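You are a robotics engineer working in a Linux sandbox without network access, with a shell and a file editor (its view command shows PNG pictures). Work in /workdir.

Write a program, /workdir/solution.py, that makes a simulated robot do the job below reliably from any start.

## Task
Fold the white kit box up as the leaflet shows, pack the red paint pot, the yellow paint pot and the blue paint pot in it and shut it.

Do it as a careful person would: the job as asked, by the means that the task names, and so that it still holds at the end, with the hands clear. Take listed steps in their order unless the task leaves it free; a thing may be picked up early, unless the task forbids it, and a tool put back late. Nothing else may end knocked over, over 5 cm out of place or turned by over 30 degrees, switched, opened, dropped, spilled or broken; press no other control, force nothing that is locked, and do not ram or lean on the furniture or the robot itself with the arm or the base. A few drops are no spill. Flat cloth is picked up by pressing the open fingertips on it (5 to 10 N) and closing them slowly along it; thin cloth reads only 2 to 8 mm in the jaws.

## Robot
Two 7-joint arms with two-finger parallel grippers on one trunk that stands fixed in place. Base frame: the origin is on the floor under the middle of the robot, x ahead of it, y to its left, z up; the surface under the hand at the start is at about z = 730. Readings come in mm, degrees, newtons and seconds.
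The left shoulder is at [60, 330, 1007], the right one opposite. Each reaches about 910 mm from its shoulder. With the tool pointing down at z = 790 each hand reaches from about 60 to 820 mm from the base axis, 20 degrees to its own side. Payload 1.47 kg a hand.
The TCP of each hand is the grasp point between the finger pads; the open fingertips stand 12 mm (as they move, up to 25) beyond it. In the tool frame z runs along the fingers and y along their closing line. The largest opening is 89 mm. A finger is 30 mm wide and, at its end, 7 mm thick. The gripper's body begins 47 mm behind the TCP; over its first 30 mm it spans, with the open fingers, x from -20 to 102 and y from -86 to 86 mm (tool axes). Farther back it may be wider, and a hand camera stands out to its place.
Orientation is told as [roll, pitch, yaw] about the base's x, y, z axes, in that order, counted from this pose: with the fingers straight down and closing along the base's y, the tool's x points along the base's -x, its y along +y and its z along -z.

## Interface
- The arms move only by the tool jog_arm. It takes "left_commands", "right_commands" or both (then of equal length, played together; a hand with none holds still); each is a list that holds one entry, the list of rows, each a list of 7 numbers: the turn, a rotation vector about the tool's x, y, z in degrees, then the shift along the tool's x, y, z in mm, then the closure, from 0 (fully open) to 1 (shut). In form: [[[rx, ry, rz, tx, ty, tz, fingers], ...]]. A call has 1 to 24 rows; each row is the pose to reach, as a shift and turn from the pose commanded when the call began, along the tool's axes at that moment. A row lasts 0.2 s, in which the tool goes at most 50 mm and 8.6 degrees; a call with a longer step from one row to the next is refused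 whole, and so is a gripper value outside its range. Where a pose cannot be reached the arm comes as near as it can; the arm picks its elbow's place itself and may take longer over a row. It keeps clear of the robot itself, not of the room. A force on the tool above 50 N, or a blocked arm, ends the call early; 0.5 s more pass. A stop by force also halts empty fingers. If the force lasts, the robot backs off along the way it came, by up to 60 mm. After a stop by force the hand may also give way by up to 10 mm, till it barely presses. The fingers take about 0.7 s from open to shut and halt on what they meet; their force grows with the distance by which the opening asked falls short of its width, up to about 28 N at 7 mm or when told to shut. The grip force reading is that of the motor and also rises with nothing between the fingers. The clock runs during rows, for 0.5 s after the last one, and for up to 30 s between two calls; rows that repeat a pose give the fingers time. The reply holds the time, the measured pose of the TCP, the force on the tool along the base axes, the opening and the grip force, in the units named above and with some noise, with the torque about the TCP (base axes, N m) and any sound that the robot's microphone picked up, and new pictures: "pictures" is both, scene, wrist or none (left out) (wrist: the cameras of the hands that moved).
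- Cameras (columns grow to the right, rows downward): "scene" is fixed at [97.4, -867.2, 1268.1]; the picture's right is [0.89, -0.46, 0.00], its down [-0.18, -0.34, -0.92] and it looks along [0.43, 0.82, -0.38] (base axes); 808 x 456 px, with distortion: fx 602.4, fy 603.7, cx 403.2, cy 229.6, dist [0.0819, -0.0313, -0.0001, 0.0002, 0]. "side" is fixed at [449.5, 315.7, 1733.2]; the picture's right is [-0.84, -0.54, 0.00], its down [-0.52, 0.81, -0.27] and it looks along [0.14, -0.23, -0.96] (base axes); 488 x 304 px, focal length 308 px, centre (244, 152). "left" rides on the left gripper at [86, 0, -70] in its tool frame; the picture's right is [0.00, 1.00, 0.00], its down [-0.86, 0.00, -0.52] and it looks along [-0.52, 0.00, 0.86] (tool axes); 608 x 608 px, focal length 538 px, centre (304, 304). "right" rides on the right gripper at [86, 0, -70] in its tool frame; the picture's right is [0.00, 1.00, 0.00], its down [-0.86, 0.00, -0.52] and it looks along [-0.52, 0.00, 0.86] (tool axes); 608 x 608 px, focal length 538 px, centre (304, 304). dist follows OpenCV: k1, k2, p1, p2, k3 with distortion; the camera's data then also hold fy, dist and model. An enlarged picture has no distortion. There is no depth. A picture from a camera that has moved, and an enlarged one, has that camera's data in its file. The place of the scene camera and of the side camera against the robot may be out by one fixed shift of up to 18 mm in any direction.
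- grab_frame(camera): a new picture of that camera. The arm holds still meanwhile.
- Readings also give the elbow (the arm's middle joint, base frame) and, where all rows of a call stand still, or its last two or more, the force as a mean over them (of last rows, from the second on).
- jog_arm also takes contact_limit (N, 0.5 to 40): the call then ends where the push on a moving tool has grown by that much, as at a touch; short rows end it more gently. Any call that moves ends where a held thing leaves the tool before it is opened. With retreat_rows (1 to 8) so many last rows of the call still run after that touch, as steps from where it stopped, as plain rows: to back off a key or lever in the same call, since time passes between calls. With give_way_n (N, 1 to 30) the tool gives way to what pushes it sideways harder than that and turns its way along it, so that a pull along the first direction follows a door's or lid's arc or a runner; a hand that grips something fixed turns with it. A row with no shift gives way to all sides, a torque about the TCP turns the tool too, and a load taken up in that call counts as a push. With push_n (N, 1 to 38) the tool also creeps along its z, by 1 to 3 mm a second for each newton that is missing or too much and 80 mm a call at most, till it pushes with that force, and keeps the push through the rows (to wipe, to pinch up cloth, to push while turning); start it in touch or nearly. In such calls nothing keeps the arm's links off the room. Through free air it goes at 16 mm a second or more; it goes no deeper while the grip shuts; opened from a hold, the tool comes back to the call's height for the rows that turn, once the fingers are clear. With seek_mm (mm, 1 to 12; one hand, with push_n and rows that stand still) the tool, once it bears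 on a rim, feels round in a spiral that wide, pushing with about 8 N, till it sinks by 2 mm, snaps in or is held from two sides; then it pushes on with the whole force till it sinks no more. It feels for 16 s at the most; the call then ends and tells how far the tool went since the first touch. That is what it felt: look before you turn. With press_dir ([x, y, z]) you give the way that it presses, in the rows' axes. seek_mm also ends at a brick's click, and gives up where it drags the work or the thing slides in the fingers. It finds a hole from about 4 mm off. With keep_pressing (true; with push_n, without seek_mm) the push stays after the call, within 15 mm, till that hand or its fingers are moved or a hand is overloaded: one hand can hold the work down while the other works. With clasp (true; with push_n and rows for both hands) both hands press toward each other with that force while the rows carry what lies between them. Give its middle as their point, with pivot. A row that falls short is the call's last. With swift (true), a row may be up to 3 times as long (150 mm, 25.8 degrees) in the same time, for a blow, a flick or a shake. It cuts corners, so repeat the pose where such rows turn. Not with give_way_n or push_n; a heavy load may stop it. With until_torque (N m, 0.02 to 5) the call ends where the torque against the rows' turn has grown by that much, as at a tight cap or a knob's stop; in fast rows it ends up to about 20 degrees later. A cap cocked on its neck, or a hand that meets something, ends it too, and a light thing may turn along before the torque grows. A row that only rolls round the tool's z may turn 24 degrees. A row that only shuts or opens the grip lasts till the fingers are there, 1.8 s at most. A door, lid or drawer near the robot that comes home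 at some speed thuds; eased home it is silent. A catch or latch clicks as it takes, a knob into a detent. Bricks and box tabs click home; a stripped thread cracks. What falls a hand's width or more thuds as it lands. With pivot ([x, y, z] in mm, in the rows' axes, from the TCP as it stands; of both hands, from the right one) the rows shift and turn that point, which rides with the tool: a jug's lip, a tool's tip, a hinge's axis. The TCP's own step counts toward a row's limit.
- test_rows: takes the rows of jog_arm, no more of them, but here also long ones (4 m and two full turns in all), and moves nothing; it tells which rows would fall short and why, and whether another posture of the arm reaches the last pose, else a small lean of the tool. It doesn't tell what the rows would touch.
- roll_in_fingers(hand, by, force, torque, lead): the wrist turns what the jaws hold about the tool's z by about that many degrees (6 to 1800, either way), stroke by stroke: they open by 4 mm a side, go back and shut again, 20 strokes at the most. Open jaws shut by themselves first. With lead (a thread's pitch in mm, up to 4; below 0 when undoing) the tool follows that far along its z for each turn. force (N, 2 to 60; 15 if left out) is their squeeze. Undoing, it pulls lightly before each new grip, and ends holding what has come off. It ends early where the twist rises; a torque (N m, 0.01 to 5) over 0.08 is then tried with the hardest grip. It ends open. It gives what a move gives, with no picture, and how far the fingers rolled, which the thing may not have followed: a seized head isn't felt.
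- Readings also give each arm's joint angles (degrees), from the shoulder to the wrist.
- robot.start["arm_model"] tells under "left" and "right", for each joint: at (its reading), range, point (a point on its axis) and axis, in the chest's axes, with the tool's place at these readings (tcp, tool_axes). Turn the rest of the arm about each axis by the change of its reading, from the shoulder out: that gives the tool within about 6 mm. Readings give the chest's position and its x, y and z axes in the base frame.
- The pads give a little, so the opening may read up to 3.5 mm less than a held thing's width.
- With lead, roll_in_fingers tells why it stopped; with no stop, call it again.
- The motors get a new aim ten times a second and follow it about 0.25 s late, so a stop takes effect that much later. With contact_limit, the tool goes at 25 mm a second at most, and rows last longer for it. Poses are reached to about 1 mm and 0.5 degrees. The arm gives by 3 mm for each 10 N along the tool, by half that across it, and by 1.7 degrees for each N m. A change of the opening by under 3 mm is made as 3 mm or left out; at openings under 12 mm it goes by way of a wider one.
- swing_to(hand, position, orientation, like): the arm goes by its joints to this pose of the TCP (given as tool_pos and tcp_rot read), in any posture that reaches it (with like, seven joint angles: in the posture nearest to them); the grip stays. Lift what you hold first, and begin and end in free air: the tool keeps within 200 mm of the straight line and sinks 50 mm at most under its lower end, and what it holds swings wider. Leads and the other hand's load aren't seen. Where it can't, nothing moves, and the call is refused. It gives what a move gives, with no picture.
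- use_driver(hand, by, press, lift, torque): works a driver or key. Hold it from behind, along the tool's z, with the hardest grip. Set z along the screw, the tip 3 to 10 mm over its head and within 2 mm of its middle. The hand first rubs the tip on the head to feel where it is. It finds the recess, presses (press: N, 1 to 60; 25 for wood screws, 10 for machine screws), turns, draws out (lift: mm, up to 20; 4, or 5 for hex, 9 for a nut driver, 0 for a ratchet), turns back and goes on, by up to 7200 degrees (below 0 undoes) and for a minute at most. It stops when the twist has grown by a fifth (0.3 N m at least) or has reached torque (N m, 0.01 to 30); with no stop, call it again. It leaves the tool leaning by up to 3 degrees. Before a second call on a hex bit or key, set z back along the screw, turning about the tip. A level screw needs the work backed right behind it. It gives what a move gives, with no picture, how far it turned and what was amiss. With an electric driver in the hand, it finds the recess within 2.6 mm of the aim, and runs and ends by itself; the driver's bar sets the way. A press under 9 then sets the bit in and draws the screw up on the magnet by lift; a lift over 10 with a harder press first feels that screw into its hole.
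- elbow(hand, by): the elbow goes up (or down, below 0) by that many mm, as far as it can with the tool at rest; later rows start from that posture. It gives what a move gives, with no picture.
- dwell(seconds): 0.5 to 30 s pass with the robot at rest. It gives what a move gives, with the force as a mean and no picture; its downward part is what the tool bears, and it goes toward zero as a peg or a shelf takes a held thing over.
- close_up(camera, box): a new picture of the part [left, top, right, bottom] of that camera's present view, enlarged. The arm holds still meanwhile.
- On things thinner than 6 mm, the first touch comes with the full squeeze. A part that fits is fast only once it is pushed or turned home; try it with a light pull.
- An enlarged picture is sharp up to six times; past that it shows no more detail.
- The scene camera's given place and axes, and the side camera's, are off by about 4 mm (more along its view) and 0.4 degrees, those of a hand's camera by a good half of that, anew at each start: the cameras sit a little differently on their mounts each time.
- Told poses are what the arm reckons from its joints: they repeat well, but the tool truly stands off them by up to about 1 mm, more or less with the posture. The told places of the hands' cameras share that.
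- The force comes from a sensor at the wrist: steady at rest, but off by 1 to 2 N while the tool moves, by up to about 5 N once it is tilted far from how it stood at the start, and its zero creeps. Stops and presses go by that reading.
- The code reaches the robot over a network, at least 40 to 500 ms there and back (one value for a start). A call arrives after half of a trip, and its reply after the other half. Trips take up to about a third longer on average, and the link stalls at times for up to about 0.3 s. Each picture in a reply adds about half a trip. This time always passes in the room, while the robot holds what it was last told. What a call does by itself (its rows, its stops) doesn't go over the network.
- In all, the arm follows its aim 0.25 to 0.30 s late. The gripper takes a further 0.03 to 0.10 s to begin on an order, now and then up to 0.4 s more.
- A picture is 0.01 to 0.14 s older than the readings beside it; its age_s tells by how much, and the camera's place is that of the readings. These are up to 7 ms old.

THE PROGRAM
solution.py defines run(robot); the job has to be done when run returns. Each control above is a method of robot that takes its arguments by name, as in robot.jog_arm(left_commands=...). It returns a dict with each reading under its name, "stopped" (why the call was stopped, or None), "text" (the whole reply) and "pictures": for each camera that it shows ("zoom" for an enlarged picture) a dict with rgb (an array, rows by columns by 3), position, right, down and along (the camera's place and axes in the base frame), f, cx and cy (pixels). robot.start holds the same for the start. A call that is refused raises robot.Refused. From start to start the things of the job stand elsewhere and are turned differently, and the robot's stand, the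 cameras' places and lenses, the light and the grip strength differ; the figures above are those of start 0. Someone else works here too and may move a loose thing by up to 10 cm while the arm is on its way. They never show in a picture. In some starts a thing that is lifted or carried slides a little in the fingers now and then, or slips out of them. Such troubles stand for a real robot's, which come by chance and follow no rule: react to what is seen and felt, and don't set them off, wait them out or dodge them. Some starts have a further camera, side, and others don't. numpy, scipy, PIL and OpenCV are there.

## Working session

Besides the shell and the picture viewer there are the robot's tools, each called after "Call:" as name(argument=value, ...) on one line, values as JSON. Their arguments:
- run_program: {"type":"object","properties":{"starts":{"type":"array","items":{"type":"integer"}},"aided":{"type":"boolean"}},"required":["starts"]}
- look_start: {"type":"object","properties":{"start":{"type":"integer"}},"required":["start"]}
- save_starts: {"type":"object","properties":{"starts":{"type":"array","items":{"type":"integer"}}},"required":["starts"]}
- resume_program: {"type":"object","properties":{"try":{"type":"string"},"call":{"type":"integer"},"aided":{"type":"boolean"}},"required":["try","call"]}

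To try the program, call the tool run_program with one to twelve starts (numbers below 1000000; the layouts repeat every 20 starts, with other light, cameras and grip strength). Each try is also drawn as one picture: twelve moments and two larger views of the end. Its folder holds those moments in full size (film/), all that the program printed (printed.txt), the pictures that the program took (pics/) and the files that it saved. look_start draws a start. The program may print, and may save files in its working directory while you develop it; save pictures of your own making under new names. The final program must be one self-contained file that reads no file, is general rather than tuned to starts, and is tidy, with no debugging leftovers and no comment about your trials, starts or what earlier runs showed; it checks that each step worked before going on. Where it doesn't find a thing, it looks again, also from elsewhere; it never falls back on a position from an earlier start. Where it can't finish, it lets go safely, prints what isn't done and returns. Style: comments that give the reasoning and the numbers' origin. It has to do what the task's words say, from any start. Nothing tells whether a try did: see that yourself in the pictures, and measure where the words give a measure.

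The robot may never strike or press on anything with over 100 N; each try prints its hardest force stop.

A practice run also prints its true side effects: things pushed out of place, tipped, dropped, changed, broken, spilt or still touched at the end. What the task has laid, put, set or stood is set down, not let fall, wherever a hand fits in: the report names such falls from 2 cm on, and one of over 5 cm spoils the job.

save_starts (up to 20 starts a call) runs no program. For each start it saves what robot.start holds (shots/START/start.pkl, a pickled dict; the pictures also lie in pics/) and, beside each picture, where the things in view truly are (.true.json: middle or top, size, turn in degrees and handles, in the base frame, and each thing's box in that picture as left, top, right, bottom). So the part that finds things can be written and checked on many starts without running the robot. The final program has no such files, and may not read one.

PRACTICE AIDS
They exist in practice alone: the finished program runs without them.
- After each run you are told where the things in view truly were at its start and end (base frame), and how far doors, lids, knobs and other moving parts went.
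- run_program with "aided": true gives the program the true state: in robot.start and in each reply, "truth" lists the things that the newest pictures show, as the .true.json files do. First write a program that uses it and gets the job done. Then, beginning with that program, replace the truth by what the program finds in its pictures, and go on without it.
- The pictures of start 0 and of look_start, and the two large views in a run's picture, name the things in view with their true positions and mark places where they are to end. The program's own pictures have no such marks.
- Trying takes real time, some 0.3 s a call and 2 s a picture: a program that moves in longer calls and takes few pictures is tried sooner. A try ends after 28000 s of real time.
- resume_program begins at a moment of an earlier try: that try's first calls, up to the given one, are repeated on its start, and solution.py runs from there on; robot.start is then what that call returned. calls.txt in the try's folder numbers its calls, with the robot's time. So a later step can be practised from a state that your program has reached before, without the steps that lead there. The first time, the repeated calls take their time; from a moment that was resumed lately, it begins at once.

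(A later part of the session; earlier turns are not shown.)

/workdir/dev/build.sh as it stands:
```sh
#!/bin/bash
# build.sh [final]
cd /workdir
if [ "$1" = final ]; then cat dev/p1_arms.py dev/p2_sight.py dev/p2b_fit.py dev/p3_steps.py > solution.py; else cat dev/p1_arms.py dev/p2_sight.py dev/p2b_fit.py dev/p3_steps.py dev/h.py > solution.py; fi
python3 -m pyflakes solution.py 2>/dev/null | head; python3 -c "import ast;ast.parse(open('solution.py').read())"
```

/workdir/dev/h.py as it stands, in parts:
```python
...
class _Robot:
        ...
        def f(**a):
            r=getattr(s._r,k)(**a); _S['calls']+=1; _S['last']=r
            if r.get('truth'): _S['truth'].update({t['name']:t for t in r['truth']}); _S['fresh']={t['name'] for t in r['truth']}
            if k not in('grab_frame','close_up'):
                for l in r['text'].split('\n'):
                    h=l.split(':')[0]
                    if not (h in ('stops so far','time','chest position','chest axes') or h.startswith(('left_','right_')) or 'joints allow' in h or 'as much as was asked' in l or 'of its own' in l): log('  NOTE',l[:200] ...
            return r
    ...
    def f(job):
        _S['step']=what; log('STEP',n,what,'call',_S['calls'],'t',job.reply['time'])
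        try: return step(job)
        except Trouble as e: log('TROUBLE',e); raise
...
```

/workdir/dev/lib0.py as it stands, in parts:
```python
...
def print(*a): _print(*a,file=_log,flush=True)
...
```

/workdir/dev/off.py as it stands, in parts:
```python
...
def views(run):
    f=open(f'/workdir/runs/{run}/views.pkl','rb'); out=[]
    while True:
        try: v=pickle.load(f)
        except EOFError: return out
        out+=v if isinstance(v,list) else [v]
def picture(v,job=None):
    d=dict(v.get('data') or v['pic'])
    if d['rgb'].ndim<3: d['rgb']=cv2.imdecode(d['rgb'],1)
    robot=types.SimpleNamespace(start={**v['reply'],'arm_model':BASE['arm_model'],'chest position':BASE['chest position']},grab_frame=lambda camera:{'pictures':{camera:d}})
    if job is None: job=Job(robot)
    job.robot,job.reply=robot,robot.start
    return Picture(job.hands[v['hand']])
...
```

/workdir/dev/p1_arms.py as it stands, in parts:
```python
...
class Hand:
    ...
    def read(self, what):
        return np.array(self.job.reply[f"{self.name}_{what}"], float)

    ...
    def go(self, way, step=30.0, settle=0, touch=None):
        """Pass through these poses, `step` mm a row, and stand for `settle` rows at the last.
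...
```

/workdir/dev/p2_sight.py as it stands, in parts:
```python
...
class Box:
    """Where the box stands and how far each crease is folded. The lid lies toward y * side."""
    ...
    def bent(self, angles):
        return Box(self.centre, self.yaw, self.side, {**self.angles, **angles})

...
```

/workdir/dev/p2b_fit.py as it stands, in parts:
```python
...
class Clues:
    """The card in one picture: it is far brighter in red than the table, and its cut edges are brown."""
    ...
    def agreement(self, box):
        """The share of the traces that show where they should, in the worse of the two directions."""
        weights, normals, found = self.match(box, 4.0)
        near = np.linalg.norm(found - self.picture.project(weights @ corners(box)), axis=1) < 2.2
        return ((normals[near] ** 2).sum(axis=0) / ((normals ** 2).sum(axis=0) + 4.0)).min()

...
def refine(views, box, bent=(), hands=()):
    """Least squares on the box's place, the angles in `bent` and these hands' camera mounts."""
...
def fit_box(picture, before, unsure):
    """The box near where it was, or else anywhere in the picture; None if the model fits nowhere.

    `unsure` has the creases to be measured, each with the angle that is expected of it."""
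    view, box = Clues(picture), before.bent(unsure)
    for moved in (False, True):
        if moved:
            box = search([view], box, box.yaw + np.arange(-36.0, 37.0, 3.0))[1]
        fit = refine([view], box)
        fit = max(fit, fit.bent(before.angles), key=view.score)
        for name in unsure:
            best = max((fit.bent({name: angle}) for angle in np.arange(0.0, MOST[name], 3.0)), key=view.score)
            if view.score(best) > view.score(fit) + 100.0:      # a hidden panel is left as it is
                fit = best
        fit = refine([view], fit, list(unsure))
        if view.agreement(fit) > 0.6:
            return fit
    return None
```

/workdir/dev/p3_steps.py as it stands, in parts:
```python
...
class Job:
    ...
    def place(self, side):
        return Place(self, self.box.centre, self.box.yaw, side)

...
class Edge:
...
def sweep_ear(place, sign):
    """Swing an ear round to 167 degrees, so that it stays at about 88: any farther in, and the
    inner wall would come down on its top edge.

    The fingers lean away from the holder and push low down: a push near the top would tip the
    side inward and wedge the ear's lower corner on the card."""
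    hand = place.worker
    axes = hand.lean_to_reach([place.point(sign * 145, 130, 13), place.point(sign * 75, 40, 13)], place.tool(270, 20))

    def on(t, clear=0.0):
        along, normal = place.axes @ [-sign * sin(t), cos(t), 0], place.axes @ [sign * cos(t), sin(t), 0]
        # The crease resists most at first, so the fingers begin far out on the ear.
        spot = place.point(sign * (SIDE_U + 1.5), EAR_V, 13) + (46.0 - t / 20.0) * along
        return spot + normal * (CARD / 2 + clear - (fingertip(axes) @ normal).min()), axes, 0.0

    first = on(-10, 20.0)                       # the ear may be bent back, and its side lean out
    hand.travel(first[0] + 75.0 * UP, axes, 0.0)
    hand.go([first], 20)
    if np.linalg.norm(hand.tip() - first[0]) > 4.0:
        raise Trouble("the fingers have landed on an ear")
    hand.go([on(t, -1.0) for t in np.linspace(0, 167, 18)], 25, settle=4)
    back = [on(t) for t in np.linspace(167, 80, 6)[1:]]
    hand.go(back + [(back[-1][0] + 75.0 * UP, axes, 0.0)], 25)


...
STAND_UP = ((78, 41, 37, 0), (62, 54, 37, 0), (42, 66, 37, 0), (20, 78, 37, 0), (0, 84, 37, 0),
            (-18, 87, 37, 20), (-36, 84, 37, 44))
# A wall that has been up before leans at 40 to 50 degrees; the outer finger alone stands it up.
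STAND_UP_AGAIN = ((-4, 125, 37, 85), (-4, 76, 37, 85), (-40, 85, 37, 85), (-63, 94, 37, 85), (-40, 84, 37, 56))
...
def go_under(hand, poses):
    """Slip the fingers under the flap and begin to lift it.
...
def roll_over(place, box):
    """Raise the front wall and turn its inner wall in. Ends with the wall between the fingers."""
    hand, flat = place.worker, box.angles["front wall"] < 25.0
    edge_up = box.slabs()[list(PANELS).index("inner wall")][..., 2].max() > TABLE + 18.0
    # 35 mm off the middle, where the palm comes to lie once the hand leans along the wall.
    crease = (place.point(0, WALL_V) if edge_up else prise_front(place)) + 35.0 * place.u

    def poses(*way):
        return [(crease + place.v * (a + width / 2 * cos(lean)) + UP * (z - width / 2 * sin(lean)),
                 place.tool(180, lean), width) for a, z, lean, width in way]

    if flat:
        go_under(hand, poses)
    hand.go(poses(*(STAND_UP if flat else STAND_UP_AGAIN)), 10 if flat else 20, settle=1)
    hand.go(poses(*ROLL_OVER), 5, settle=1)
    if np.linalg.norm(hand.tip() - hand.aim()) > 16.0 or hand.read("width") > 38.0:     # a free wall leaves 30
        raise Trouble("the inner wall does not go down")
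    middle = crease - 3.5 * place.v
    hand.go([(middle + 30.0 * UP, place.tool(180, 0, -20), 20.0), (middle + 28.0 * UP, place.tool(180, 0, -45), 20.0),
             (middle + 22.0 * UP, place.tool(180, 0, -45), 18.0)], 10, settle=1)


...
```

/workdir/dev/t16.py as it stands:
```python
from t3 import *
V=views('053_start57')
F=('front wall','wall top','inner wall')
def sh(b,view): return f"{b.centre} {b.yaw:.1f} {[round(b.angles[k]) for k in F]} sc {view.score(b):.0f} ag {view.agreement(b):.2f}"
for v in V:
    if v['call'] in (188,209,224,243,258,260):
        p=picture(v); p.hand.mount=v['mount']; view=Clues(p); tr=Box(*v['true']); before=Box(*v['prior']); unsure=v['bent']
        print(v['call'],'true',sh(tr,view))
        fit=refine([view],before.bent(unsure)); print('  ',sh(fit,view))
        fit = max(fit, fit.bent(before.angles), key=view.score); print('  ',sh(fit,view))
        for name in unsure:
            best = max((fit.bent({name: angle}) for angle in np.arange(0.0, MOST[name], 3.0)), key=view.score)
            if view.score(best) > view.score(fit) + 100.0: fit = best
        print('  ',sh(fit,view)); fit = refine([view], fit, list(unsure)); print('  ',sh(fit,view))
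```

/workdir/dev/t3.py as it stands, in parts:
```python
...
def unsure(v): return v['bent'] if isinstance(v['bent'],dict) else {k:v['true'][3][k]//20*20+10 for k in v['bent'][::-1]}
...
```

```bash
cd /workdir && cat dev/p1_arms.py && cat dev/p2_sight.py
```

```text
"""Fold the white kit box as its leaflet shows, pack the three paint pots and shut it.

Lengths are in mm, angles in degrees, forces in N.

The blank lies flat, so no flap can be gripped at first. One hand therefore pins the card to the
table while the other prises a flap up by its cut edge. A crease keeps only a little over half of
what it is bent by, so each is bent well past the angle at which it is to stay. The hand cameras
fit a jointed model of the box before and after every step: that finds a box which has been moved,
and shows whether the step has worked.
"""
import re

import cv2
import numpy as np
from scipy.spatial.transform import Rotation

TABLE = 730.0                                   # height of the table top, as the task gives it
UP = np.array([0.0, 0.0, 1.0])


class Trouble(Exception):
    """A step has not worked."""


def turn(axis, degrees):
    axis = np.asarray(axis, float)
    return Rotation.from_rotvec(axis / np.linalg.norm(axis) * np.radians(degrees)).as_matrix()


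def cos(degrees):
    return np.cos(np.radians(degrees))


def sin(degrees):
    return np.sin(np.radians(degrees))


# --------------------------------------------------------------------------------------- the arms

DOWN_POSE = np.diag([-1.0, 1.0, -1.0])          # the tool's axes at roll, pitch and yaw 0
OPENING = 88.9                                  # what the open fingers read
HALF_WIDE, HALF_THICK = 15.3, 6.0               # the two shut fingertips together, along tool x and y
TCP_TO_WRIST = 247.0                            # from the arm model, as are the next two
WRIST_OFFSET, WRIST_REACH = 76.0, 625.0         # the reach stops some 15 mm short of a straight arm
LENS = np.array([86.0, 0.0, -70.0])             # a hand camera's place and line of sight, in tool axes
SIGHT = np.array([-0.5174, 0.0, 0.8557])
SIGHT_SLANT = 31.2                              # the angle between that line and the fingers
# Fitted to how far the tool yields when it presses on the table (N mm per radian).
JOINT_SPRINGS = 1e3 * np.array([2500.0, 1200.0, 750.0, 750.0, 2500.0, 2500.0, 2500.0])


def tip_length(width):
    """How far the fingertips stand beyond the TCP: they swing on links 55 mm long."""
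    return np.sqrt(55.0 ** 2 - (width / 2 - 9.3) ** 2) - 29.7


class Hand:
    """One arm. A pose is (the middle between the fingertips, the tool's axes, the opening)."""

    def __init__(self, job, name):
        self.job, self.name = job, name
        self.side = 1 if name == "left" else -1
        self.shoulder = np.array([60.0, 330.0 * self.side, 1007.0])
        self.model = job.robot.start["arm_model"][name]
        self.width = float(np.clip(self.read("width"), 0.0, OPENING))
        self.mount = np.zeros(6)                # the camera's error on its mount: shift, turn
        self.unloaded = None                    # while it presses: where it would just hover
        self.carrying, self.pot = False, None    # whether its grip is meant to last, and on which pot
        self.sync()

    def read(self, what):
        return np.array(self.job.reply[f"{self.name}_{what}"], float)

    def force(self):
        return self.read("wrist_force")

    def measured(self):
        rotation = Rotation.from_euler("xyz", self.read("tcp_rot"), degrees=True).as_matrix()
        return self.read("tool_pos"), rotation @ DOWN_POSE

    def sync(self):
        """Rows count from the commanded pose; after a stop that is the measured one."""
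        self.tcp, self.axes = self.measured()

    def tip(self):
        tcp, axes = self.measured()
        return tcp + axes[:, 2] * tip_length(self.width)

    def aim(self):
        return self.tcp + self.axes[:, 2] * tip_length(self.width)

    def links(self):
        """A point on each joint's axis, the axes' directions and the tip, from the arm model."""
        rotation, offset, points, directions = np.eye(3), np.zeros(3), [], []
        for point, axis, at, now in zip(self.model["point"], self.model["axis"], self.model["at"],
                                        self.read("joint angles")):
            points.append(rotation @ point + offset)
            directions.append(rotation @ axis)
            step = turn(directions[-1], now - at)
            rotation, offset = step @ rotation, step @ (offset - points[-1]) + points[-1]
        tip = rotation @ (self.model["tcp"] + np.array(self.model["tool_axes"][2]) * tip_length(self.width))
        chest = np.array(self.job.robot.start["chest position"])
        return np.array(points) + chest, np.array(directions), tip + offset + chest

    def give(self):
        """How far the tip yields to a force (mm per N, base axes): joints and tool are springs."""
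        points, directions, tip = self.links()
        levers = np.cross(directions, tip - points)
        return levers.T @ (levers / JOINT_SPRINGS[:, None]) + self.axes @ np.diag([0.17, 0.17, 0.3]) @ self.axes.T

    def lean_and_yaw(self, axes):
        """Split an orientation, counting the yaw the way round that the last joint can turn."""
        across = np.cross(-UP, axes[:, 2])
        lean = across / np.sinc(np.arccos(np.clip(-axes[2, 2], -1.0, 1.0)) / np.pi)
        upright = Rotation.from_rotvec(-lean).as_matrix() @ axes
        yaw = np.degrees(np.arctan2(-upright[0, 1], upright[1, 1]))
        return lean, self.side * ((self.side * yaw + 30.0) % 360.0 - 30.0)

    def spread(self, way, step):
        """One pose for each row: at most `step` apart, and 7.4 degrees, so a call turns under 180."""
        rows, tcp, width = [], self.tcp, self.width
        lean, yaw = self.lean_and_yaw(self.axes)
        for tip, axes, to_width in way:
            to_tcp = tip - axes[:, 2] * tip_length(to_width)
            to_lean, to_yaw = self.lean_and_yaw(axes)
            angle = np.degrees(np.linalg.norm(to_lean - lean)) + abs(to_yaw - yaw)
            count = max(1, int(np.ceil(max(np.linalg.norm(to_tcp - tcp) / step, angle / 7.4))))
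            for share in np.arange(1, count + 1) / count:
                rotation = Rotation.from_rotvec(lean + share * (to_lean - lean)).as_matrix()
                rows.append((tcp + share * (to_tcp - tcp),
                             rotation @ turn(UP, yaw + share * (to_yaw - yaw)) @ DOWN_POSE,
                             width + share * (to_width - width)))
            tcp, lean, yaw, width = to_tcp, to_lean, to_yaw, to_width
        return rows

    def go(self, way, step=30.0, settle=0, touch=None):
        """Pass through these poses, `step` mm a row, and stand for `settle` rows at the last.

        With `touch` (N) the move ends at a contact and returns True. Any stop slackens both arms,
        so that is of no use while the other hand presses."""
        poses = self.spread(way, step)
        poses += poses[-1:] * settle
        while poses:
            part, poses = poses[:24], poses[24:]
            rows = [[*np.degrees(Rotation.from_matrix(self.axes.T @ axes).as_rotvec()).tolist(),
                     *(self.axes.T @ (tcp - self.tcp)).tolist(), float(np.clip(1 - width / OPENING, 0, 1))]
                    for tcp, axes, width in part]
            limit = {"contact_limit": touch} if touch else {}
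            reply = self.job.call("jog_arm", **{f"{self.name}_commands": [rows]}, pictures="none", **limit)
            self.tcp, self.axes, self.width = part[-1]
            if reply["stopped"]:
                other = self.job.hands["right" if self.side > 0 else "left"]
                pressing = other.aim(), other.axes, other.width
                self.sync()
                other.sync()
                if "left the tool" not in reply["stopped"]:
                    if touch:
                        return True
                    raise Trouble(f"the {self.name} arm stopped: {reply['stopped']}")
                if self.carrying:
                    raise Trouble(f"what the {self.name} hand held has slipped from it")
                # Card that springs away from half-open fingers counts as lost too: that is no harm.
                if other.unloaded is not None:
                    other.go([pressing], 8.0, settle=1)
                rest = part[int(re.search(r"row (\d+)", reply["stopped"])[1]) - 1:] + poses
                self.width = rest[0][2]
                poses = self.spread([(tcp + axes[:, 2] * tip_length(width), axes, width) for tcp, axes, width in rest], step)
            elif "out of reach" in reply["text"]:
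                self.sync()
                raise Trouble(f"the {self.name} hand cannot reach its place")
        return False

    def shift(self, by, step=30.0, **options):
        return self.go([(self.aim() + by, self.axes, self.width)], step, **options)

    def grip(self, width, to_carry=False):
        """Open or shut the fingers with their tips kept in place."""
        self.carrying = False
        self.go([(self.aim(), self.axes, width)], settle=4)
        self.carrying = to_carry

    def travel(self, tip, axes, width, settle=0):
        """Go to a pose in free air, first rising over the box's walls."""
        here = self.aim()
        rise = [(here + (TABLE + 95.0 - here[2]) * UP, self.axes, self.width)] if here[2] < TABLE + 85.0 else []
        self.go(rise + [(tip, axes, width)], 45.0, settle)

    def lean_to_reach(self, points, axes, wrist=(0.0, 0.0, -TCP_TO_WRIST - 24.5)):
        """Lean the tool toward its shoulder until the wrist is within reach at all these points."""
        for lean in np.arange(0.0, 41.0, 2.0):
            leant = turn(np.cross(UP, self.shoulder - points[0]), lean) @ axes
            arms = np.array(points) + leant @ wrist - self.shoulder
            along = arms @ leant[:, 2]
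            if np.hypot(np.sqrt((arms ** 2).sum(1) - along ** 2) - WRIST_OFFSET, along).max() < WRIST_REACH:
                break
        return leant

    def face(self, target, axes, distance):
        """Aim the camera at a point from that distance, with the fingers open and out of the picture."""
        tcp = -distance * SIGHT - LENS
        axes = self.lean_to_reach([target], axes, tcp - [0.0, 0.0, TCP_TO_WRIST])
        tip = target + axes @ (tcp + [0.0, 0.0, tip_length(OPENING)])
        if np.linalg.norm(tip - self.aim()) > 25.0 or not np.allclose(axes, self.axes, atol=0.1):
            self.travel(tip, axes, OPENING, settle=2)

    def press(self, wanted):
        """From 4 mm over the card, press until the tool feels this force."""
        free = self.force()
        self.unloaded = self.aim()
        self.shift(-6.5 * UP, 3.5, settle=1)
        for _ in range(7):
            felt = self.force() - free
            missing = wanted - felt
            if abs(missing[2]) < 0.12 * wanted[2] + 0.8 and np.hypot(*missing[:2]) < 2.5:
                return
            self.shift(-self.give() @ missing if felt[2] > 1.5 else -2.5 * UP, 5.0, settle=1)
        if (self.force() - free)[2] < 0.7 * wanted[2]:
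            raise Trouble("the card gives way under the holding hand")

    def unpress(self):
        """Take the load off the way it was put on, so that the fingers do not drag the card."""
        if self.unloaded is not None:
            spot, self.unloaded = self.unloaded, None
            self.go([(spot, self.axes, self.width), (spot + 8.0 * UP, self.axes, self.width)], 5.0)


class Place:
    """Axes on the table: u points away from the robot, v toward the working hand's side, z up.

    For the right hand they are mirrored, so one description of a move serves either hand."""

    def __init__(self, job, centre, yaw, side):
        self.origin, self.side = np.array([centre[0], centre[1], TABLE]), side
        self.axes = turn(UP, yaw) @ np.diag([1.0, side, 1.0])
        self.u, self.v = self.axes[:, 0], self.axes[:, 1]
        self.worker, self.holder = (job.hands[name] for name in ("left", "right")[::side])

    def point(self, u, v, z=0.0):
        return self.origin + self.axes @ np.array([u, v, z], float)

    def tool(self, yaw, lean_v=0.0, lean_u=0.0):
        """Yaw 0 has the camera toward the robot, 90 toward -v; leans tip the wrist toward +v and +u."""
        rotation = turn([0, 1, 0], lean_u) @ turn([1, 0, 0], -lean_v) @ turn(UP, yaw)
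        return self.axes @ rotation @ DOWN_POSE @ np.diag([1.0, self.side, 1.0])


# ---------------------------------------------------------------------------------------- the box

# The blank as measured in pictures, from the middle of its base: u across, v toward the lid.
CARD = 2.7
SIDE_U, WALL_V, EAR_V = 96.5, 86.5, 83.2        # creases of the sides, of the two walls, of the ears
WALL_HIGH, WALL_TOP, INNER_WALL = 53.1, 7.0, 51.4
WING_U, LID_LONG = 91.9, 163.7
LID_V = WALL_V + WALL_HIGH
FLAP_V = LID_V + LID_LONG
SIGNS = {"near": -1, "far": 1}                  # along u, as the robot sees the box


def blank_panels():
    """name: (parent, a point on its crease, the way it points when flat, its flat outline)."""
    def across(half, v, to_half, to_v):
        return [(half, v), (to_half, to_v), (-to_half, to_v), (-half, v)]

    top_v, inner_v = -LID_V, -LID_V - WALL_TOP
    edge_v = inner_v - INNER_WALL
    panels = {
        "base": (None, (0, 0), (0, 1), across(SIDE_U, -WALL_V, SIDE_U, WALL_V)),
        "front wall": ("base", (0, -WALL_V), (0, -1), across(97, -WALL_V, 97, top_v)),
        "wall top": ("front wall", (0, top_v), (0, -1), across(95, top_v, 93, inner_v)),
        "inner wall": ("wall top", (0, inner_v), (0, -1), across(93, inner_v, 90, edge_v)),
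        "back wall": ("base", (0, WALL_V), (0, 1), across(96, WALL_V, 96, LID_V)),
        "lid": ("back wall", (0, LID_V), (0, 1), across(WING_U, LID_V, WING_U, FLAP_V)),
        "flap": ("lid", (0, FLAP_V), (0, 1), across(86.5, FLAP_V, 75, 349)),
    }
    ear = np.array([(99.5, EAR_V), (147.5, EAR_V), (147.5, 124), (137.3, 143.5), (99.5, 143.5)])
    wing = np.array([(WING_U, 146.5), (100.7, 148.7), (109, 153.7), (118, 163.3), (127.3, 177.7),
                     (136.5, 195.3), (136.5, 279.5), (WING_U, 297.3)])
    side = np.array([(SIDE_U, -EAR_V), (149.5, -EAR_V), (149.5, EAR_V), (SIDE_U, EAR_V)])
    tab = np.array([(35, edge_v), (70, edge_v), (68, -201), (37, -201)])
    for which, sign in SIGNS.items():
        panels[f"{which} side"] = ("base", (sign * SIDE_U, 0), (sign, 0), side * [sign, 1])
        panels[f"{which} back ear"] = (f"{which} side", (0, EAR_V), (0, 1), ear * [sign, 1])
        panels[f"{which} front ear"] = (f"{which} side", (0, -EAR_V), (0, -1), ear * [sign, -1])
        panels[f"{which} wing"] = ("lid", (sign * WING_U, 0), (sign, 0), wing * [sign, 1])
        panels[f"{which} tab"] = ("inner wall", (0, edge_v), (0, -1), tab * [sign, 1])
    return panels


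PANELS = blank_panels()


class Box:
    """Where the box stands and how far each crease is folded. The lid lies toward y * side."""

    def __init__(self, centre, yaw, side, angles=None):
        self.centre, self.yaw, self.side = np.array(centre, float), float(yaw), side
        self.angles = dict(angles or dict.fromkeys(PANELS, 0.0))

    def moved(self, centre, yaw):
        return Box(centre, yaw, self.side, self.angles)

    def bent(self, angles):
        return Box(self.centre, self.yaw, self.side, {**self.angles, **angles})

    def points(self, flat):
        """Points (u, v) of the box's frame on the table."""
        flat = np.asarray(flat, float) * [1, self.side]
        return np.c_[self.centre + flat @ turn(UP, self.yaw)[:2, :2].T, np.full(len(flat), TABLE)]

    def local(self, point):
        return (point[:2] - self.centre) @ turn(UP, self.yaw)[:2, :2] * [1, self.side]

    def slabs(self):
        """Each panel's corners in space: those of its lower face, then those of its upper."""
        frames = {None: (turn(UP, self.yaw) @ np.diag([1.0, self.side, 1.0]), np.append(self.centre, TABLE))}
        slabs = []
        for name, (parent, crease, out, outline) in PANELS.items():
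            rotation, offset = frames[parent]
            fold, pivot = turn((out[1], -out[0], 0), self.angles[name]), np.append(crease, CARD / 2)
            frames[name] = rotation, offset = rotation @ fold, offset + rotation @ (pivot - fold @ pivot)
            slabs.append(np.array([[(u, v, z) for u, v in outline] for z in (0.0, CARD)]) @ rotation.T + offset)
        return slabs

    def distance(self, other):
        """How far the box has gone, a degree counting as 3 mm: that is what it moves the flaps."""
        return np.linalg.norm(self.centre - other.centre) + 3.0 * abs(self.yaw - other.yaw)


# ------------------------------------------------------------------------------------------- sight

CELL = 3.0                                      # the plan of the table: rows run along x, columns along y
PLAN = np.stack(np.meshgrid(np.arange(150.0, 990.0, CELL), np.arange(-570.0, 750.0, CELL), TABLE,
                            indexing="ij"), axis=-1)[:, :, 0]
POT_RADIUS, POT_HIGH = 23.0, 29.0
# Foot, label and lid: their ends along the axis from the pot's middle, their radius, and whether they are coloured.
POT_PARTS = ((-14.5, -11.3, 20.8, 1), (-11.3, 2.9, 21.8, 0), (2.9, 14.5, 22.3, 1))
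POTS = ("red", "yellow", "blue")
# Balls (x, y, z, radius in tool axes) that cover a hand from its palm to its wrist, and its camera.
HAND_BALLS = [(0, 28, -45, 36), (0, -28, -45, 36), (0, 0, -80, 58), (-10, 0, -115, 58), (0, 0, -160, 60),
              (0, 0, -205, 62), (0, 0, -250, 70), (92, 0, -80, 38), (70, 0, -110, 26), (48, 0, -130, 26)]
ARM_RADIUS = 85.0                               # covers the forearm and the upper arm


def cells(points):
    """Column and row on the plan."""
    return ((np.asarray(points)[..., :2] - PLAN[0, 0, :2]) / CELL)[..., ::-1]


def fill(shape, outlines):
    """A mask of the convex hulls of these sets of (column, row)."""
    mask = np.zeros(shape, np.uint8)
    for outline in outlines:
        cv2.fillConvexPoly(mask, cv2.convexHull(np.round(outline * 16).astype(np.int32)), 1, shift=4)
    return mask


def centroid(mask):
    moments = cv2.moments(mask)
    return np.array([moments["m10"], moments["m01"]]) / max(moments["m00"], 1.0)


def clearance(free):
    """For each cell of the plan, how far it is from the nearest that is not free."""
    return CELL * np.minimum(cv2.distanceTransform(free.astype(np.uint8), cv2.DIST_L2, 5), max(free.shape))


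class Picture:
    """What a hand's camera sees now, and which pixels the robot itself hides."""

    def __init__(self, hand):
        data = hand.job.robot.grab_frame(camera=hand.name)["pictures"][hand.name]
        self.hand, self.rgb = hand, np.asarray(data["rgb"], np.float32)
        self.position = np.array(data["position"], float)
        self.axes = np.array([data["right"], data["down"], data["along"]], float)
        self.focal, self.middle = data["f"], np.array([data["cx"], data["cy"]]) - 0.5
        rays = self.rays(np.mgrid[1.5:self.rgb.shape[1]:4, 1.5:self.rgb.shape[0]:4].T, self.axes)
        rays /= np.linalg.norm(rays, axis=2, keepdims=True)
        centres, radii = (np.array(values) for values in zip(*self.robot_balls()))
        centres -= self.position
        hidden = rays @ centres.T > np.sqrt(np.maximum((centres ** 2).sum(1) - radii ** 2, 1.0))
        self.seen = np.kron(~hidden.any(axis=2), np.ones((4, 4))).astype(np.uint8)

    def robot_balls(self):
        for hand in self.hand.job.hands.values():
            tcp, axes = hand.measured()
            half, length = hand.read("width") / 2, tip_length(hand.read("width"))
            balls = [(x, sign * (half + y), length - z, radius) for sign in (1, -1) for x in (9, -9)
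                     for y, z, radius in ((3, 5, 10), (5, 18, 12), (6, 32, 13), (12, 48, 18))]
            if hand is not self.hand:
                balls += HAND_BALLS + [(0, sign * (half + 28), length - 66, 26) for sign in (1, -1)]
                joints = hand.links()[0]
                for a, b in ((joints[1], joints[3]), (joints[3], joints[5])):
                    yield from ((point, ARM_RADIUS) for point in np.linspace(a, b, 8))
            yield from ((tcp + axes @ ball[:3], ball[3]) for ball in balls)

    def lens(self, mount=None):
        """The camera's place and axes, put right for its error on the mount."""
        mount = self.hand.mount if mount is None else mount
        return self.position + mount[:3] @ self.axes, Rotation.from_rotvec(mount[3:], degrees=True).as_matrix() @ self.axes

    def project(self, points, mount=None):
        position, axes = self.lens(mount)
        local = (points - position) @ axes.T
        return self.middle + self.focal * local[..., :2] / np.maximum(local[..., 2:], 1.0)

    def rays(self, pixels, axes):
        return (np.asarray(pixels) - self.middle) / self.focal @ axes[:2] + axes[2]

    def on_level(self, pixels, height):
        """Where the rays through these pixels meet that height."""
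        position, axes = self.lens()
        rays = self.rays(pixels, axes)
        return position + rays * (height - position[2]) / rays[..., 2:]

    def sample(self, image, pixels):
        """The image's values at these pixels (an array of rows); 0 outside it."""
        return cv2.remap(image, pixels.astype(np.float32), None, cv2.INTER_LINEAR)

    def table_top(self):
        """Where the green top shows. All else is grey or white, whatever the colour cast."""
        red, green, blue = cv2.split(cv2.GaussianBlur(self.rgb, (0, 0), 2.0) + 10.0)
        greenness = np.clip(128.0 + 200.0 * np.log(green / red), 0, 255).astype(np.uint8)
        limit, _ = cv2.threshold(greenness[self.seen > 0], 0, 1, cv2.THRESH_OTSU)
        return ((greenness > limit) & (blue < 1.3 * green) & (self.seen > 0)).astype(np.uint8)

    def draw_pot(self, middle, lid):
        """The coloured parts of a pot as they would show, and the share of its outline that is in view."""
        across = np.cross(lid, UP) if abs(lid[2]) < 0.5 else np.array([1.0, 0.0, 0.0])
        angles = np.arange(0.0, 360.0, 15.0)
        ring = np.outer(cos(angles), across) + np.outer(sin(angles), np.cross(lid, across))
        drawn, shares = np.zeros_like(self.seen), []
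        for low, high, radius, coloured in POT_PARTS[::1 if (self.position - middle) @ lid > 0 else -1]:
            outline = self.project(middle + np.r_[low * lid + radius * ring, high * lid + radius * ring])
            cv2.fillConvexPoly(drawn, cv2.convexHull(np.round(outline * 16).astype(np.int32)), coloured, shift=4)
            shares.append(self.sample(self.seen, outline[None]).mean())
        return drawn & self.seen, np.mean(shares)

    def fit_pot(self, mask):
        """The pot, standing, upside down or lying, that best covers this mask: (overlap, spot, lid)."""
        fits = []
        for lid in [UP, -UP] + [np.array([cos(t), sin(t), 0.0]) for t in range(0, 360, 5)]:
            height = TABLE + (POT_HIGH / 2 if lid[2] else POT_RADIUS)
            middle = shown = self.on_level(centroid(mask), height)
            for _ in range(3):
                middle = middle + shown - self.on_level(centroid(self.draw_pot(middle, lid)[0]), height)
            drawn, in_view = self.draw_pot(middle, lid)
            # A lid that a wall hides in part looks like a lying pot's, so lying has to fit clearly better.
            fits.append(((drawn & mask).sum() / (drawn | mask).sum() - (0.0 if lid[2] else 0.1), in_view, middle, lid))
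        overlap, in_view, middle, lid = max(fits, key=lambda fit: fit[0])
        return overlap * (in_view > 0.8), np.append(middle[:2], TABLE), lid

    def pots(self):
        """The pots in view, by their strong colours. colour: (the spot under it, the way its lid faces)."""
        red, green, blue = cv2.split(cv2.GaussianBlur(self.rgb, (0, 0), 1.0) + 8.0)
        # Each ratio lies midway between a lid with a sheen on it and the table, the card or its brown edge.
        paints = {"red": (red > 1.4 * green) & (red > 1.35 * blue) & (green < 1.25 * blue),
                  "yellow": (red > 1.8 * blue) & (green > 1.7 * blue) & (red < 1.45 * green),
                  "blue": (blue > 1.25 * green) & (blue > 1.5 * red)}
        found = {}
        for colour, paint in paints.items():
            paint, fits = paint.astype(np.uint8) & self.seen, []
            _, _, stats, middles = cv2.connectedComponentsWithStats(paint)
            for area, middle in zip(stats[1:, cv2.CC_STAT_AREA], middles[1:]):
                scale = self.focal / np.linalg.norm(self.on_level(middle, TABLE + POT_HIGH) - self.position)
                if area > 250.0 * scale ** 2:       # flecks of paint are smaller than the side of a lid
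                    near = cv2.circle(np.zeros_like(paint), middle.astype(int).tolist(), int(42.0 * scale), 1, -1)
                    fits.append(self.fit_pot(paint & near))
            overlap, spot, lid = max(fits, key=lambda fit: fit[0], default=(0.0, None, None))
            if overlap > 0.5:
                found[colour] = spot, lid
        return found


class TableTop:
    """The bare part of the table, its near edge, and how far back the leaflet leaves it free."""

    def __init__(self, pictures, box, pots):
        bare = np.max([picture.sample(picture.table_top(), picture.project(PLAN)) for picture in pictures], axis=0)
        bare = cv2.morphologyEx(bare, cv2.MORPH_OPEN, np.ones((3, 3), np.uint8))
        rows = np.flatnonzero(bare.sum(axis=1) * CELL > 200.0)
        if not len(rows):
            raise Trouble("the table is not to be seen")
        self.edge = PLAN[rows[0], 0, 0] - CELL
        bare |= fill(bare.shape, [cells(slab.reshape(-1, 3)) for slab in box.slabs()])
        for pot in pots.values():
            cv2.circle(bare, np.round(cells(pot)).astype(int).tolist(), int(45.0 / CELL), 1, -1)
        bare[:rows[0]] = 0
        self.bare = cv2.morphologyEx(bare, cv2.MORPH_CLOSE, np.ones((7, 7), np.uint8))    # flecks of paint
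        # The leaflet stands more than 250 mm from the edge, and hides the table behind it.
        blocked = np.cumsum((self.bare == 0) & (PLAN[..., 0] > self.edge + 250.0), axis=0) > 0
        self.before_leaflet = (clearance(~blocked) > 12.0).astype(np.float32)
        # The hands work behind the box from y = 150 to 330.
        lane = self.bare[rows[0] + int(200.0 / CELL):, (PLAN[0, :, 1] > 150.0) & (PLAN[0, :, 1] < 330.0)]
        self.back = PLAN[rows[0], 0, 0] + 200.0 + CELL * np.cumprod(lane.mean(axis=1) > 0.9).sum()
```

```bash
cd /workdir/dev && nproc && python3 t16.py; ls ../runs | sed 's/_start.*//' | sort | uniq -c | tail -15; grep -E "STEP|TROUBLE|LOOK|FAULT|FAILED" ../runs/053_start57/log.txt | cut -c1-200
```

```text
2
188 true [563. 188.] 0.5 [0, 0, 0] sc 94481 ag 0.85
   [562.  187.5] 0.3 [50, 35, 75] sc 65706 ag 0.21
   [562.  187.5] 0.3 [0, 0, 0] sc 94195 ag 0.89
   [562.  187.5] 0.3 [0, 0, 0] sc 94195 ag 0.89
   [562.1 187.9] 0.4 [5, 0, 0] sc 93804 ag 0.62
209 true [562. 188.] 0.3 [0, 0, 0] sc 95056 ag 0.73
   [560.9 187.3] 0.4 [50, 35, 75] sc 67438 ag 0.21
   [560.9 187.3] 0.4 [5, 0, 0] sc 94530 ag 0.64
   [560.9 187.3] 0.4 [0, 33, 0] sc 96020 ag 0.90
   [561.  187.5] 0.5 [0, 32, 0] sc 96116 ag 0.94
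224 true [561. 187.] 0.5 [8, 32, 0] sc 95536 ag 0.81
   [559.8 186.5] 0.4 [50, 35, 75] sc 67257 ag 0.21
   [559.8 186.5] 0.4 [0, 32, 0] sc 94742 ag 0.62
   [559.8 186.5] 0.4 [6, 32, 0] sc 95708 ag 0.90
   [559.8 186.7] 0.5 [8, 30, 0] sc 95829 ag 0.96
243 true [559. 187.] 0.3 [48, 2, 37] sc 53930 ag 0.91
   [559.1 186.2] 0.4 [50, 35, 75] sc 51939 ag 0.22
   [559.1 186.2] 0.4 [50, 35, 75] sc 51939 ag 0.22
   [559.1 186.2] 0.4 [90, 87, 75] sc 54084 ag 0.37
   [559.3 186.4] 0.4 [92, 87, 75] sc 54313 ag 0.39
258 true [559. 188.] 0.8 [49, 2, 37] sc 53676 ag 0.94
   [559.9 179.2] 1.4 [50, 35, 75] sc 48277 ag 0.45
   [559.9 179.2] 1.4 [50, 35, 75] sc 48277 ag 0.45
   [559.9 179.2] 1.4 [57, 90, 75] sc 49423 ag 0.08
   [560.2 188.2] 1.0 [34, 85, 69] sc 52827 ag 0.46
260 true [559. 188.] 0.8 [49, 2, 37] sc 28724 ag 0.94
   [558.3 183.3] 0.7 [50, 35, 75] sc 26713 ag 0.59
   [558.3 183.3] 0.7 [50, 35, 75] sc 26713 ag 0.59
   [558.3 183.3] 0.7 [90, 35, 75] sc 27514 ag 0.01
   [559.4 188.3] 1.0 [92, 35, 75] sc 29254 ag 0.38
     12 039
      7 040
      1 041
      1 042
      1 043
     12 044
      1 045
      1 046
     12 047
     11 048
      8 049
      1 050
      1 051
      6 052
      1 053
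STEP 8 fold and lock the front wall call 155 t 343.4
LOOK 158 (565.0,188.0,0.5) NS=76 FS=76 NBE=86 FBE=87 NFE=89 FFE=85 err [-0.   0.1] 0.0 
LOOK 163 (565.0,188.0,0.5) NS=76 FS=76 NBE=86 FBE=87 NFE=89 FFE=85 err [0.  0.2] 0.1 
LOOK 173 (565.0,188.0,0.5) NS=85 FS=83 NBE=86 FBE=87 NFE=89 FFE=85 err [-0.9 -0.1] -0.1 NS:85 FS:82 
FAULT in prise_front 4 of 11
TROUBLE injected
STEP 8 fold and lock the front wall call 185 t 404.8
LOOK 188 (563.0,188.0,0.5) NS=85 FS=83 NBE=86 FBE=87 NFE=89 FFE=85 err [-0.9 -0.1] -0.1 FW:5 WT:0 IW:0 
LOOK 192 (563.0,188.0,0.3) NS=85 FS=83 NBE=86 FBE=87 NFE=89 FFE=85 err [-0.5  0.2] 0.1 
LOOK 193 (563.0,188.0,0.3) NS=85 FS=83 NBE=86 FBE=87 NFE=89 FFE=85 err [-0.5  0.2] 0.1 
FAULT in prise_front 1 of 8
TROUBLE injected
STEP 8 fold and lock the front wall call 206 t 442.7
LOOK 209 (562.0,188.0,0.3) NS=85 FS=83 NBE=86 FBE=87 NFE=89 FFE=85 err [-1.  -0.5] 0.2 FW:0 WT:32 IW:0 
LOOK 213 (562.0,188.0,0.5) NS=85 FS=83 NBE=86 FBE=87 NFE=89 FFE=85 WT=32 err [-0.9 -0.4] -0.0 
LOOK 214 (562.0,188.0,0.5) NS=85 FS=83 NBE=86 FBE=87 NFE=89 FFE=85 WT=32 err [-0.8 -0.4] -0.0 
FAULT in roll_over 5 of 17
TROUBLE injected
STEP 8 fold and lock the front wall call 221 t 473.5
LOOK 224 (561.0,187.0,0.5) NS=85 FS=83 NBE=86 FBE=87 NFE=89 FFE=85 FW=8 WT=32 err [-1.2 -0.3] -0.0 FW:8 WT:30 IW:0 
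LOOK 229 (561.0,187.0,0.3) NS=85 FS=83 NBE=86 FBE=87 NFE=89 FFE=85 FW=8 WT=30 err [-1.2 -0.2] 0.3 
LOOK 230 (561.0,187.0,0.3) NS=85 FS=83 NBE=86 FBE=87 NFE=89 FFE=85 FW=8 WT=30 err [-1.2 -0.2] 0.3 
FAULT in roll_over 8 of 17
TROUBLE injected
STEP 8 fold and lock the front wall call 240 t 514.6
LOOK 243 (559.0,187.0,0.3) NS=85 FS=81 NBE=86 FBE=87 NFE=89 FFE=85 FW=48 WT=2 IW=37 err [ 0.5 -0.7] 0.4 FW:41 WT:12 IW:39 MISFIT
LOOK 247 (560.0,187.0,0.3) NS=85 FS=81 NBE=86 FBE=87 NFE=89 FFE=85 FW=48 WT=2 IW=37 err [-0.4 -0.3] 0.4 
LOOK 248 (560.0,187.0,0.3) NS=85 FS=81 NBE=86 FBE=87 NFE=89 FFE=85 FW=48 WT=2 IW=37 err [-0.5 -0.4] 0.4 
TROUBLE the inner wall does not go down
STEP 8 fold and lock the front wall call 255 t 550.8
LOOK 258 NONE TRUE (559.0,188.0,0.8) NS=85 FS=81 NBE=86 FBE=87 NFE=89 FFE=85 FW=49 WT=2 IW=37
LOOK 260 NONE TRUE (559.0,188.0,0.8) NS=85 FS=81 NBE=86 FBE=87 NFE=89 FFE=85 FW=49 WT=2 IW=37
TROUBLE the box is not to be seen
STEP 8 fold and lock the front wall call 260 t 562.6
LOOK 263 NONE TRUE (559.0,188.0,0.8) NS=85 FS=81 NBE=86 FBE=87 NFE=89 FFE=85 FW=49 WT=2 IW=37
LOOK 265 NONE TRUE (559.0,188.0,0.8) NS=85 FS=81 NBE=86 FBE=87 NFE=89 FFE=85 FW=49 WT=2 IW=37
TROUBLE the box is not to be seen
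FAILED fold and lock the front wall
```

```bash
cd /workdir/dev && python3 - <<'E'
import re
p='p2b_fit.py'; s=open(p).read()
s=s.replace("""        if view.agreement(fit) > 0.6:
            return fit
    return None
""","""        if view.agreement(fit) > 0.6:
            return fit
    # A step that was cut short leaves each of its creases part way, and one by one they are not found.
    worked = [name for name in unsure if unsure[name] != before.angles[name]]
    guesses = itertools.product(*([(name, share * unsure[name]) for share in (0.0, 0.5, 1.0)] for name in worked))
    fit = max((refine([view], before.bent(dict(guess)), worked) for guess in guesses), key=view.agreement)
    return fit if view.agreement(fit) > 0.7 else None
""")
open(p,'w').write(s)
p='p1_arms.py'; s=open(p).read()
s=s.replace("import re\n","import itertools\nimport re\n",1); open(p,'w').write(s)
p='p3_steps.py'; s=open(p).read()
s=s.replace("""    hand, flat = place.worker, box.angles["front wall"] < 25.0
""","""    hand = place.worker
    # Folded by more than this in all, the flap's edge has passed the top, and fingers cannot lift it.
    curled = sum(box.angles[name] for name in ("front wall", "wall top", "inner wall")) > 112.0
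""")
s=s.replace("""    if flat:
        go_under(hand, poses)
    hand.go(poses(*(STAND_UP if flat else STAND_UP_AGAIN)), 10 if flat else 20, settle=1)
""","""    if curled:
        hand.go(poses(*STAND_UP_AGAIN), 20, settle=1)
    else:
        go_under(hand, poses)
        hand.go(poses(*STAND_UP), 10, settle=1)
""")
s=s.replace("# A wall that has been up before leans at 40 to 50 degrees; the outer finger alone stands it up.","# A wall that has been rolled over before leans at 40 to 50 degrees; the outer finger alone stands it up.")
open(p,'w').write(s)
E
cat off.py | head -40; ./build.sh; cat > t17.py <<'E'
from t3 import *
import time
V=views('053_start57')
F=('front wall','wall top','inner wall')
for v in V:
    if v['call'] in (188,209,224,243,258,260,263,265):
        p=picture(v); p.hand.mount=v['mount']; tr=Box(*v['true']); before=Box(*v['prior']); unsure=v['bent']
        if v['call'] in (260,265): unsure={**before.angles,**unsure}
        for b in (before,before.bent(dict(zip(F,(8,30,0))))):
            t=time.time(); f=fit_box(p,b,unsure); print(v['call'],[round(b.angles[k]) for k in F],[round(tr.angles[k]) for k in F], f and (f.centre-tr.centre,[round(f.angles[k]) for k in F],round(Clues(p).agreement(f),2)),round(time.time()-t,1))
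E
python3 t17.py
```

```text
import pickle,numpy as np,cv2,types
np.set_printoptions(suppress=True,precision=1,linewidth=200)
exec(''.join(open(f'/workdir/dev/{p}.py').read() for p in ('p1_arms','p2_sight','p2b_fit','p3_steps')))
BASE=pickle.load(open('/workdir/shots/0/start.pkl','rb'))
def views(run):
    f=open(f'/workdir/runs/{run}/views.pkl','rb'); out=[]
    while True:
        try: v=pickle.load(f)
        except EOFError: return out
        out+=v if isinstance(v,list) else [v]
def picture(v,job=None):
    d=dict(v.get('data') or v['pic'])
    if d['rgb'].ndim<3: d['rgb']=cv2.imdecode(d['rgb'],1)
    robot=types.SimpleNamespace(start={**v['reply'],'arm_model':BASE['arm_model'],'chest position':BASE['chest position']},grab_frame=lambda camera:{'pictures':{camera:d}})
    if job is None: job=Job(robot)
    job.robot,job.reply=robot,robot.start
    return Picture(job.hands[v['hand']])
def save(tiles,cols,name='/workdir/dev/v.png'):
    tiles=list(tiles)+[np.zeros_like(tiles[0])]*(-len(tiles)%cols)
    cv2.imwrite(name,np.vstack([np.hstack(tiles[i:i+cols]) for i in range(0,len(tiles),cols)])[...,::-1])
188 [0, 0, 0] [0, 0, 0] (array([-0.9, -0.1]), [5, 0, 0], np.float64(0.62)) 2.1
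188 [8, 30, 0] [0, 0, 0] (array([-0.9, -0.1]), [5, 0, 0], np.float64(0.62)) 2.2
209 [5, 0, 0] [0, 0, 0] (array([-1. , -0.5]), [0, 32, 0], np.float64(0.94)) 2.1
209 [8, 30, 0] [0, 0, 0] (array([-1. , -0.4]), [0, 30, 1], np.float64(0.96)) 2.1
224 [0, 32, 0] [8, 32, 0] (array([-1.2, -0.3]), [8, 30, 0], np.float64(0.96)) 2.1
224 [8, 30, 0] [8, 32, 0] (array([-1.2, -0.3]), [8, 29, 0], np.float64(0.96)) 2.0
243 [8, 30, 0] [48, 2, 37] (array([ 0.5, -0.7]), [41, 12, 39], np.float64(0.76)) 4.4
243 [8, 30, 0] [48, 2, 37] (array([ 0.5, -0.7]), [41, 12, 39], np.float64(0.76)) 4.4
258 [41, 12, 39] [49, 2, 37] (array([0.5, 0.3]), [50, 32, 1], np.float64(0.79)) 9.6
258 [8, 30, 0] [49, 2, 37] (array([0.5, 0.3]), [50, 32, 1], np.float64(0.79)) 9.6
260 [41, 12, 39] [49, 2, 37] (array([-0.5,  0.4]), [48, 12, 29], np.float64(0.87)) 23.0
260 [8, 30, 0] [49, 2, 37] (array([-0.5,  0.4]), [48, 12, 29], np.float64(0.87)) 24.5
263 [41, 12, 39] [49, 2, 37] (array([0. , 0.3]), [45, 37, 4], np.float64(0.79)) 9.5
263 [8, 30, 0] [49, 2, 37] (array([0. , 0.3]), [45, 37, 4], np.float64(0.79)) 9.2
265 [41, 12, 39] [49, 2, 37] (array([-0.6,  0.7]), [47, 12, 29], np.float64(0.88)) 24.3
265 [8, 30, 0] [49, 2, 37] (array([-0.6,  0.7]), [47, 12, 29], np.float64(0.88)) 25.7
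```

Call:
resume_program(try="049_start57", call=155, aided=true)

```text
start 57: the program ran to its end; ended at 517 s after 84 calls; force stops 0; side effects: none; picture: runs/054_start57/film.png
truly, at the start (base frame, mm): white kit box middle [600.0, 121.0, 731.0], turned 22.0 degrees; red paint pot middle [633.0, -173.0, 744.0], turned 177.0 degrees; white kit box inside top [600.0, 123.0, 733.0], turned 22.0 degrees; yellow paint pot middle [536.0, -196.0, 744.0], turned -168.0 degrees; blue paint pot middle [714.0, -263.0, 744.0], turned -14.0 degrees; white kit box left back ear middle [444.0, 180.0, 731.0], turned to 0.0 degrees (shut 90.0, open 0.0); white kit box left side middle [486.0, 76.0, 731.0], turned to 0.0 degrees (shut 90.0, open 0.0); white kit box left lid wing middle [413.0, 289.0, 731.0], turned to 0.0 degrees (shut 90.0, open 0.0); white kit box back wall middle [558.0, 227.0, 731.0], turned to -0.0 degrees (shut 90.0, open 0.0); white kit box lid middle [518.0, 327.0, 731.0], turned to -0.0 degrees (shut 90.0, open 0.0); white kit box left front ear middle [528.0, -29.0, 731.0], turned to -0.0 degrees (shut 90.0, open 0.0); white kit box lid flap middle [480.0, 423.0, 731.0], turned to 0.0 degrees (shut 90.0, open 0.0); white kit box right back ear middle [673.0, 272.0, 731.0], turned to 0.0 degrees (shut 90.0, open 0.0); white kit box front wall middle [642.0, 16.0, 731.0], turned to -0.0 degrees (shut 90.0, open 0.0); white kit box right lid wing middle [622.0, 372.0, 731.0], turned to 0.0 degrees (shut 90.0, open 0.0); white kit box right side middle [715.0, 167.0, 731.0], turned to 0.0 degrees (shut 90.0, open 0.0)
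truly, at the end (base frame, mm): white kit box middle [564.0, 190.0, 732.0], turned 0.0 degrees; red paint pot middle [633.0, -173.0, 744.0], turned 177.0 degrees; white kit box inside top [564.0, 192.0, 733.0], turned 0.0 degrees; yellow paint pot middle [536.0, -196.0, 744.0], turned -168.0 degrees; blue paint pot middle [714.0, -263.0, 744.0], turned -14.0 degrees; white kit box left back ear middle [496.0, 275.0, 759.0], turned to 85.6 degrees (shut 90.0, open 0.0); white kit box right back ear middle [631.0, 275.0, 759.0], turned to 86.7 degrees (shut 90.0, open 0.0); white kit box back wall middle [563.0, 303.0, 732.0], turned to -0.0 degrees (shut 90.0, open 0.0); white kit box left side middle [467.0, 189.0, 758.0], turned to 89.0 degrees (shut 90.0, open 0.0); white kit box right side middle [661.0, 190.0, 758.0], turned to 89.0 degrees (shut 90.0, open 0.0); white kit box wall top middle [564.0, 106.0, 785.0], turned to 84.4 degrees (shut 90.0, open 0.0); white kit box inner wall middle [564.0, 110.0, 759.0], turned to 94.8 degrees (shut 90.0, open 0.0); white kit box front wall middle [564.0, 103.0, 758.0], turned to 89.5 degrees (shut 90.0, open 0.0); white kit box left front ear middle [497.0, 106.0, 759.0], turned to 89.6 degrees (shut 90.0, open 0.0); white kit box right front ear middle [632.0, 107.0, 759.0], turned to 89.6 degrees (shut 90.0, open 0.0); white kit box lid middle [562.0, 411.0, 731.0], turned to 0.0 degrees (shut 90.0, open 0.0)
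truly, parts that move: white kit box left back ear turns from 90 (shut) to 0 (open) degrees: 0 at the start, 0 to 85.8 on the way, 85.6 at the end; white kit box left side turns from 90 (shut) to 0 (open) degrees: 0 at the start, 0 to 89 on the way, 89 at the end; white kit box left lid wing turns from 90 (shut) to 0 (open) degrees: 0 at the start, 0 to 0 on the way, 0 at the end; white kit box back wall turns from 90 (shut) to 0 (open) degrees: -0 at the start, -1.1 to 0.3 on the way, -0 at the end; white kit box lid turns from 90 (shut) to 0 (open) degrees: -0 at the start, -0.3 to 0.1 on the way, 0 at the end; white kit box left front ear turns from 90 (shut) to 0 (open) degrees: -0 at the start, -0 to 100.1 on the way, 89.6 at the end; white kit box lid flap turns from 90 (shut) to 0 (open) degrees: 0 at the start, 0 to 0 on the way, 0 at the end; white kit box right back ear turns from 90 (shut) to 0 (open) degrees: 0 at the start, 0 to 86.8 on the way, 86.7 at the end
Could not fold and lock the front wall: injected.
Could not fold and lock the front wall: injected.
```

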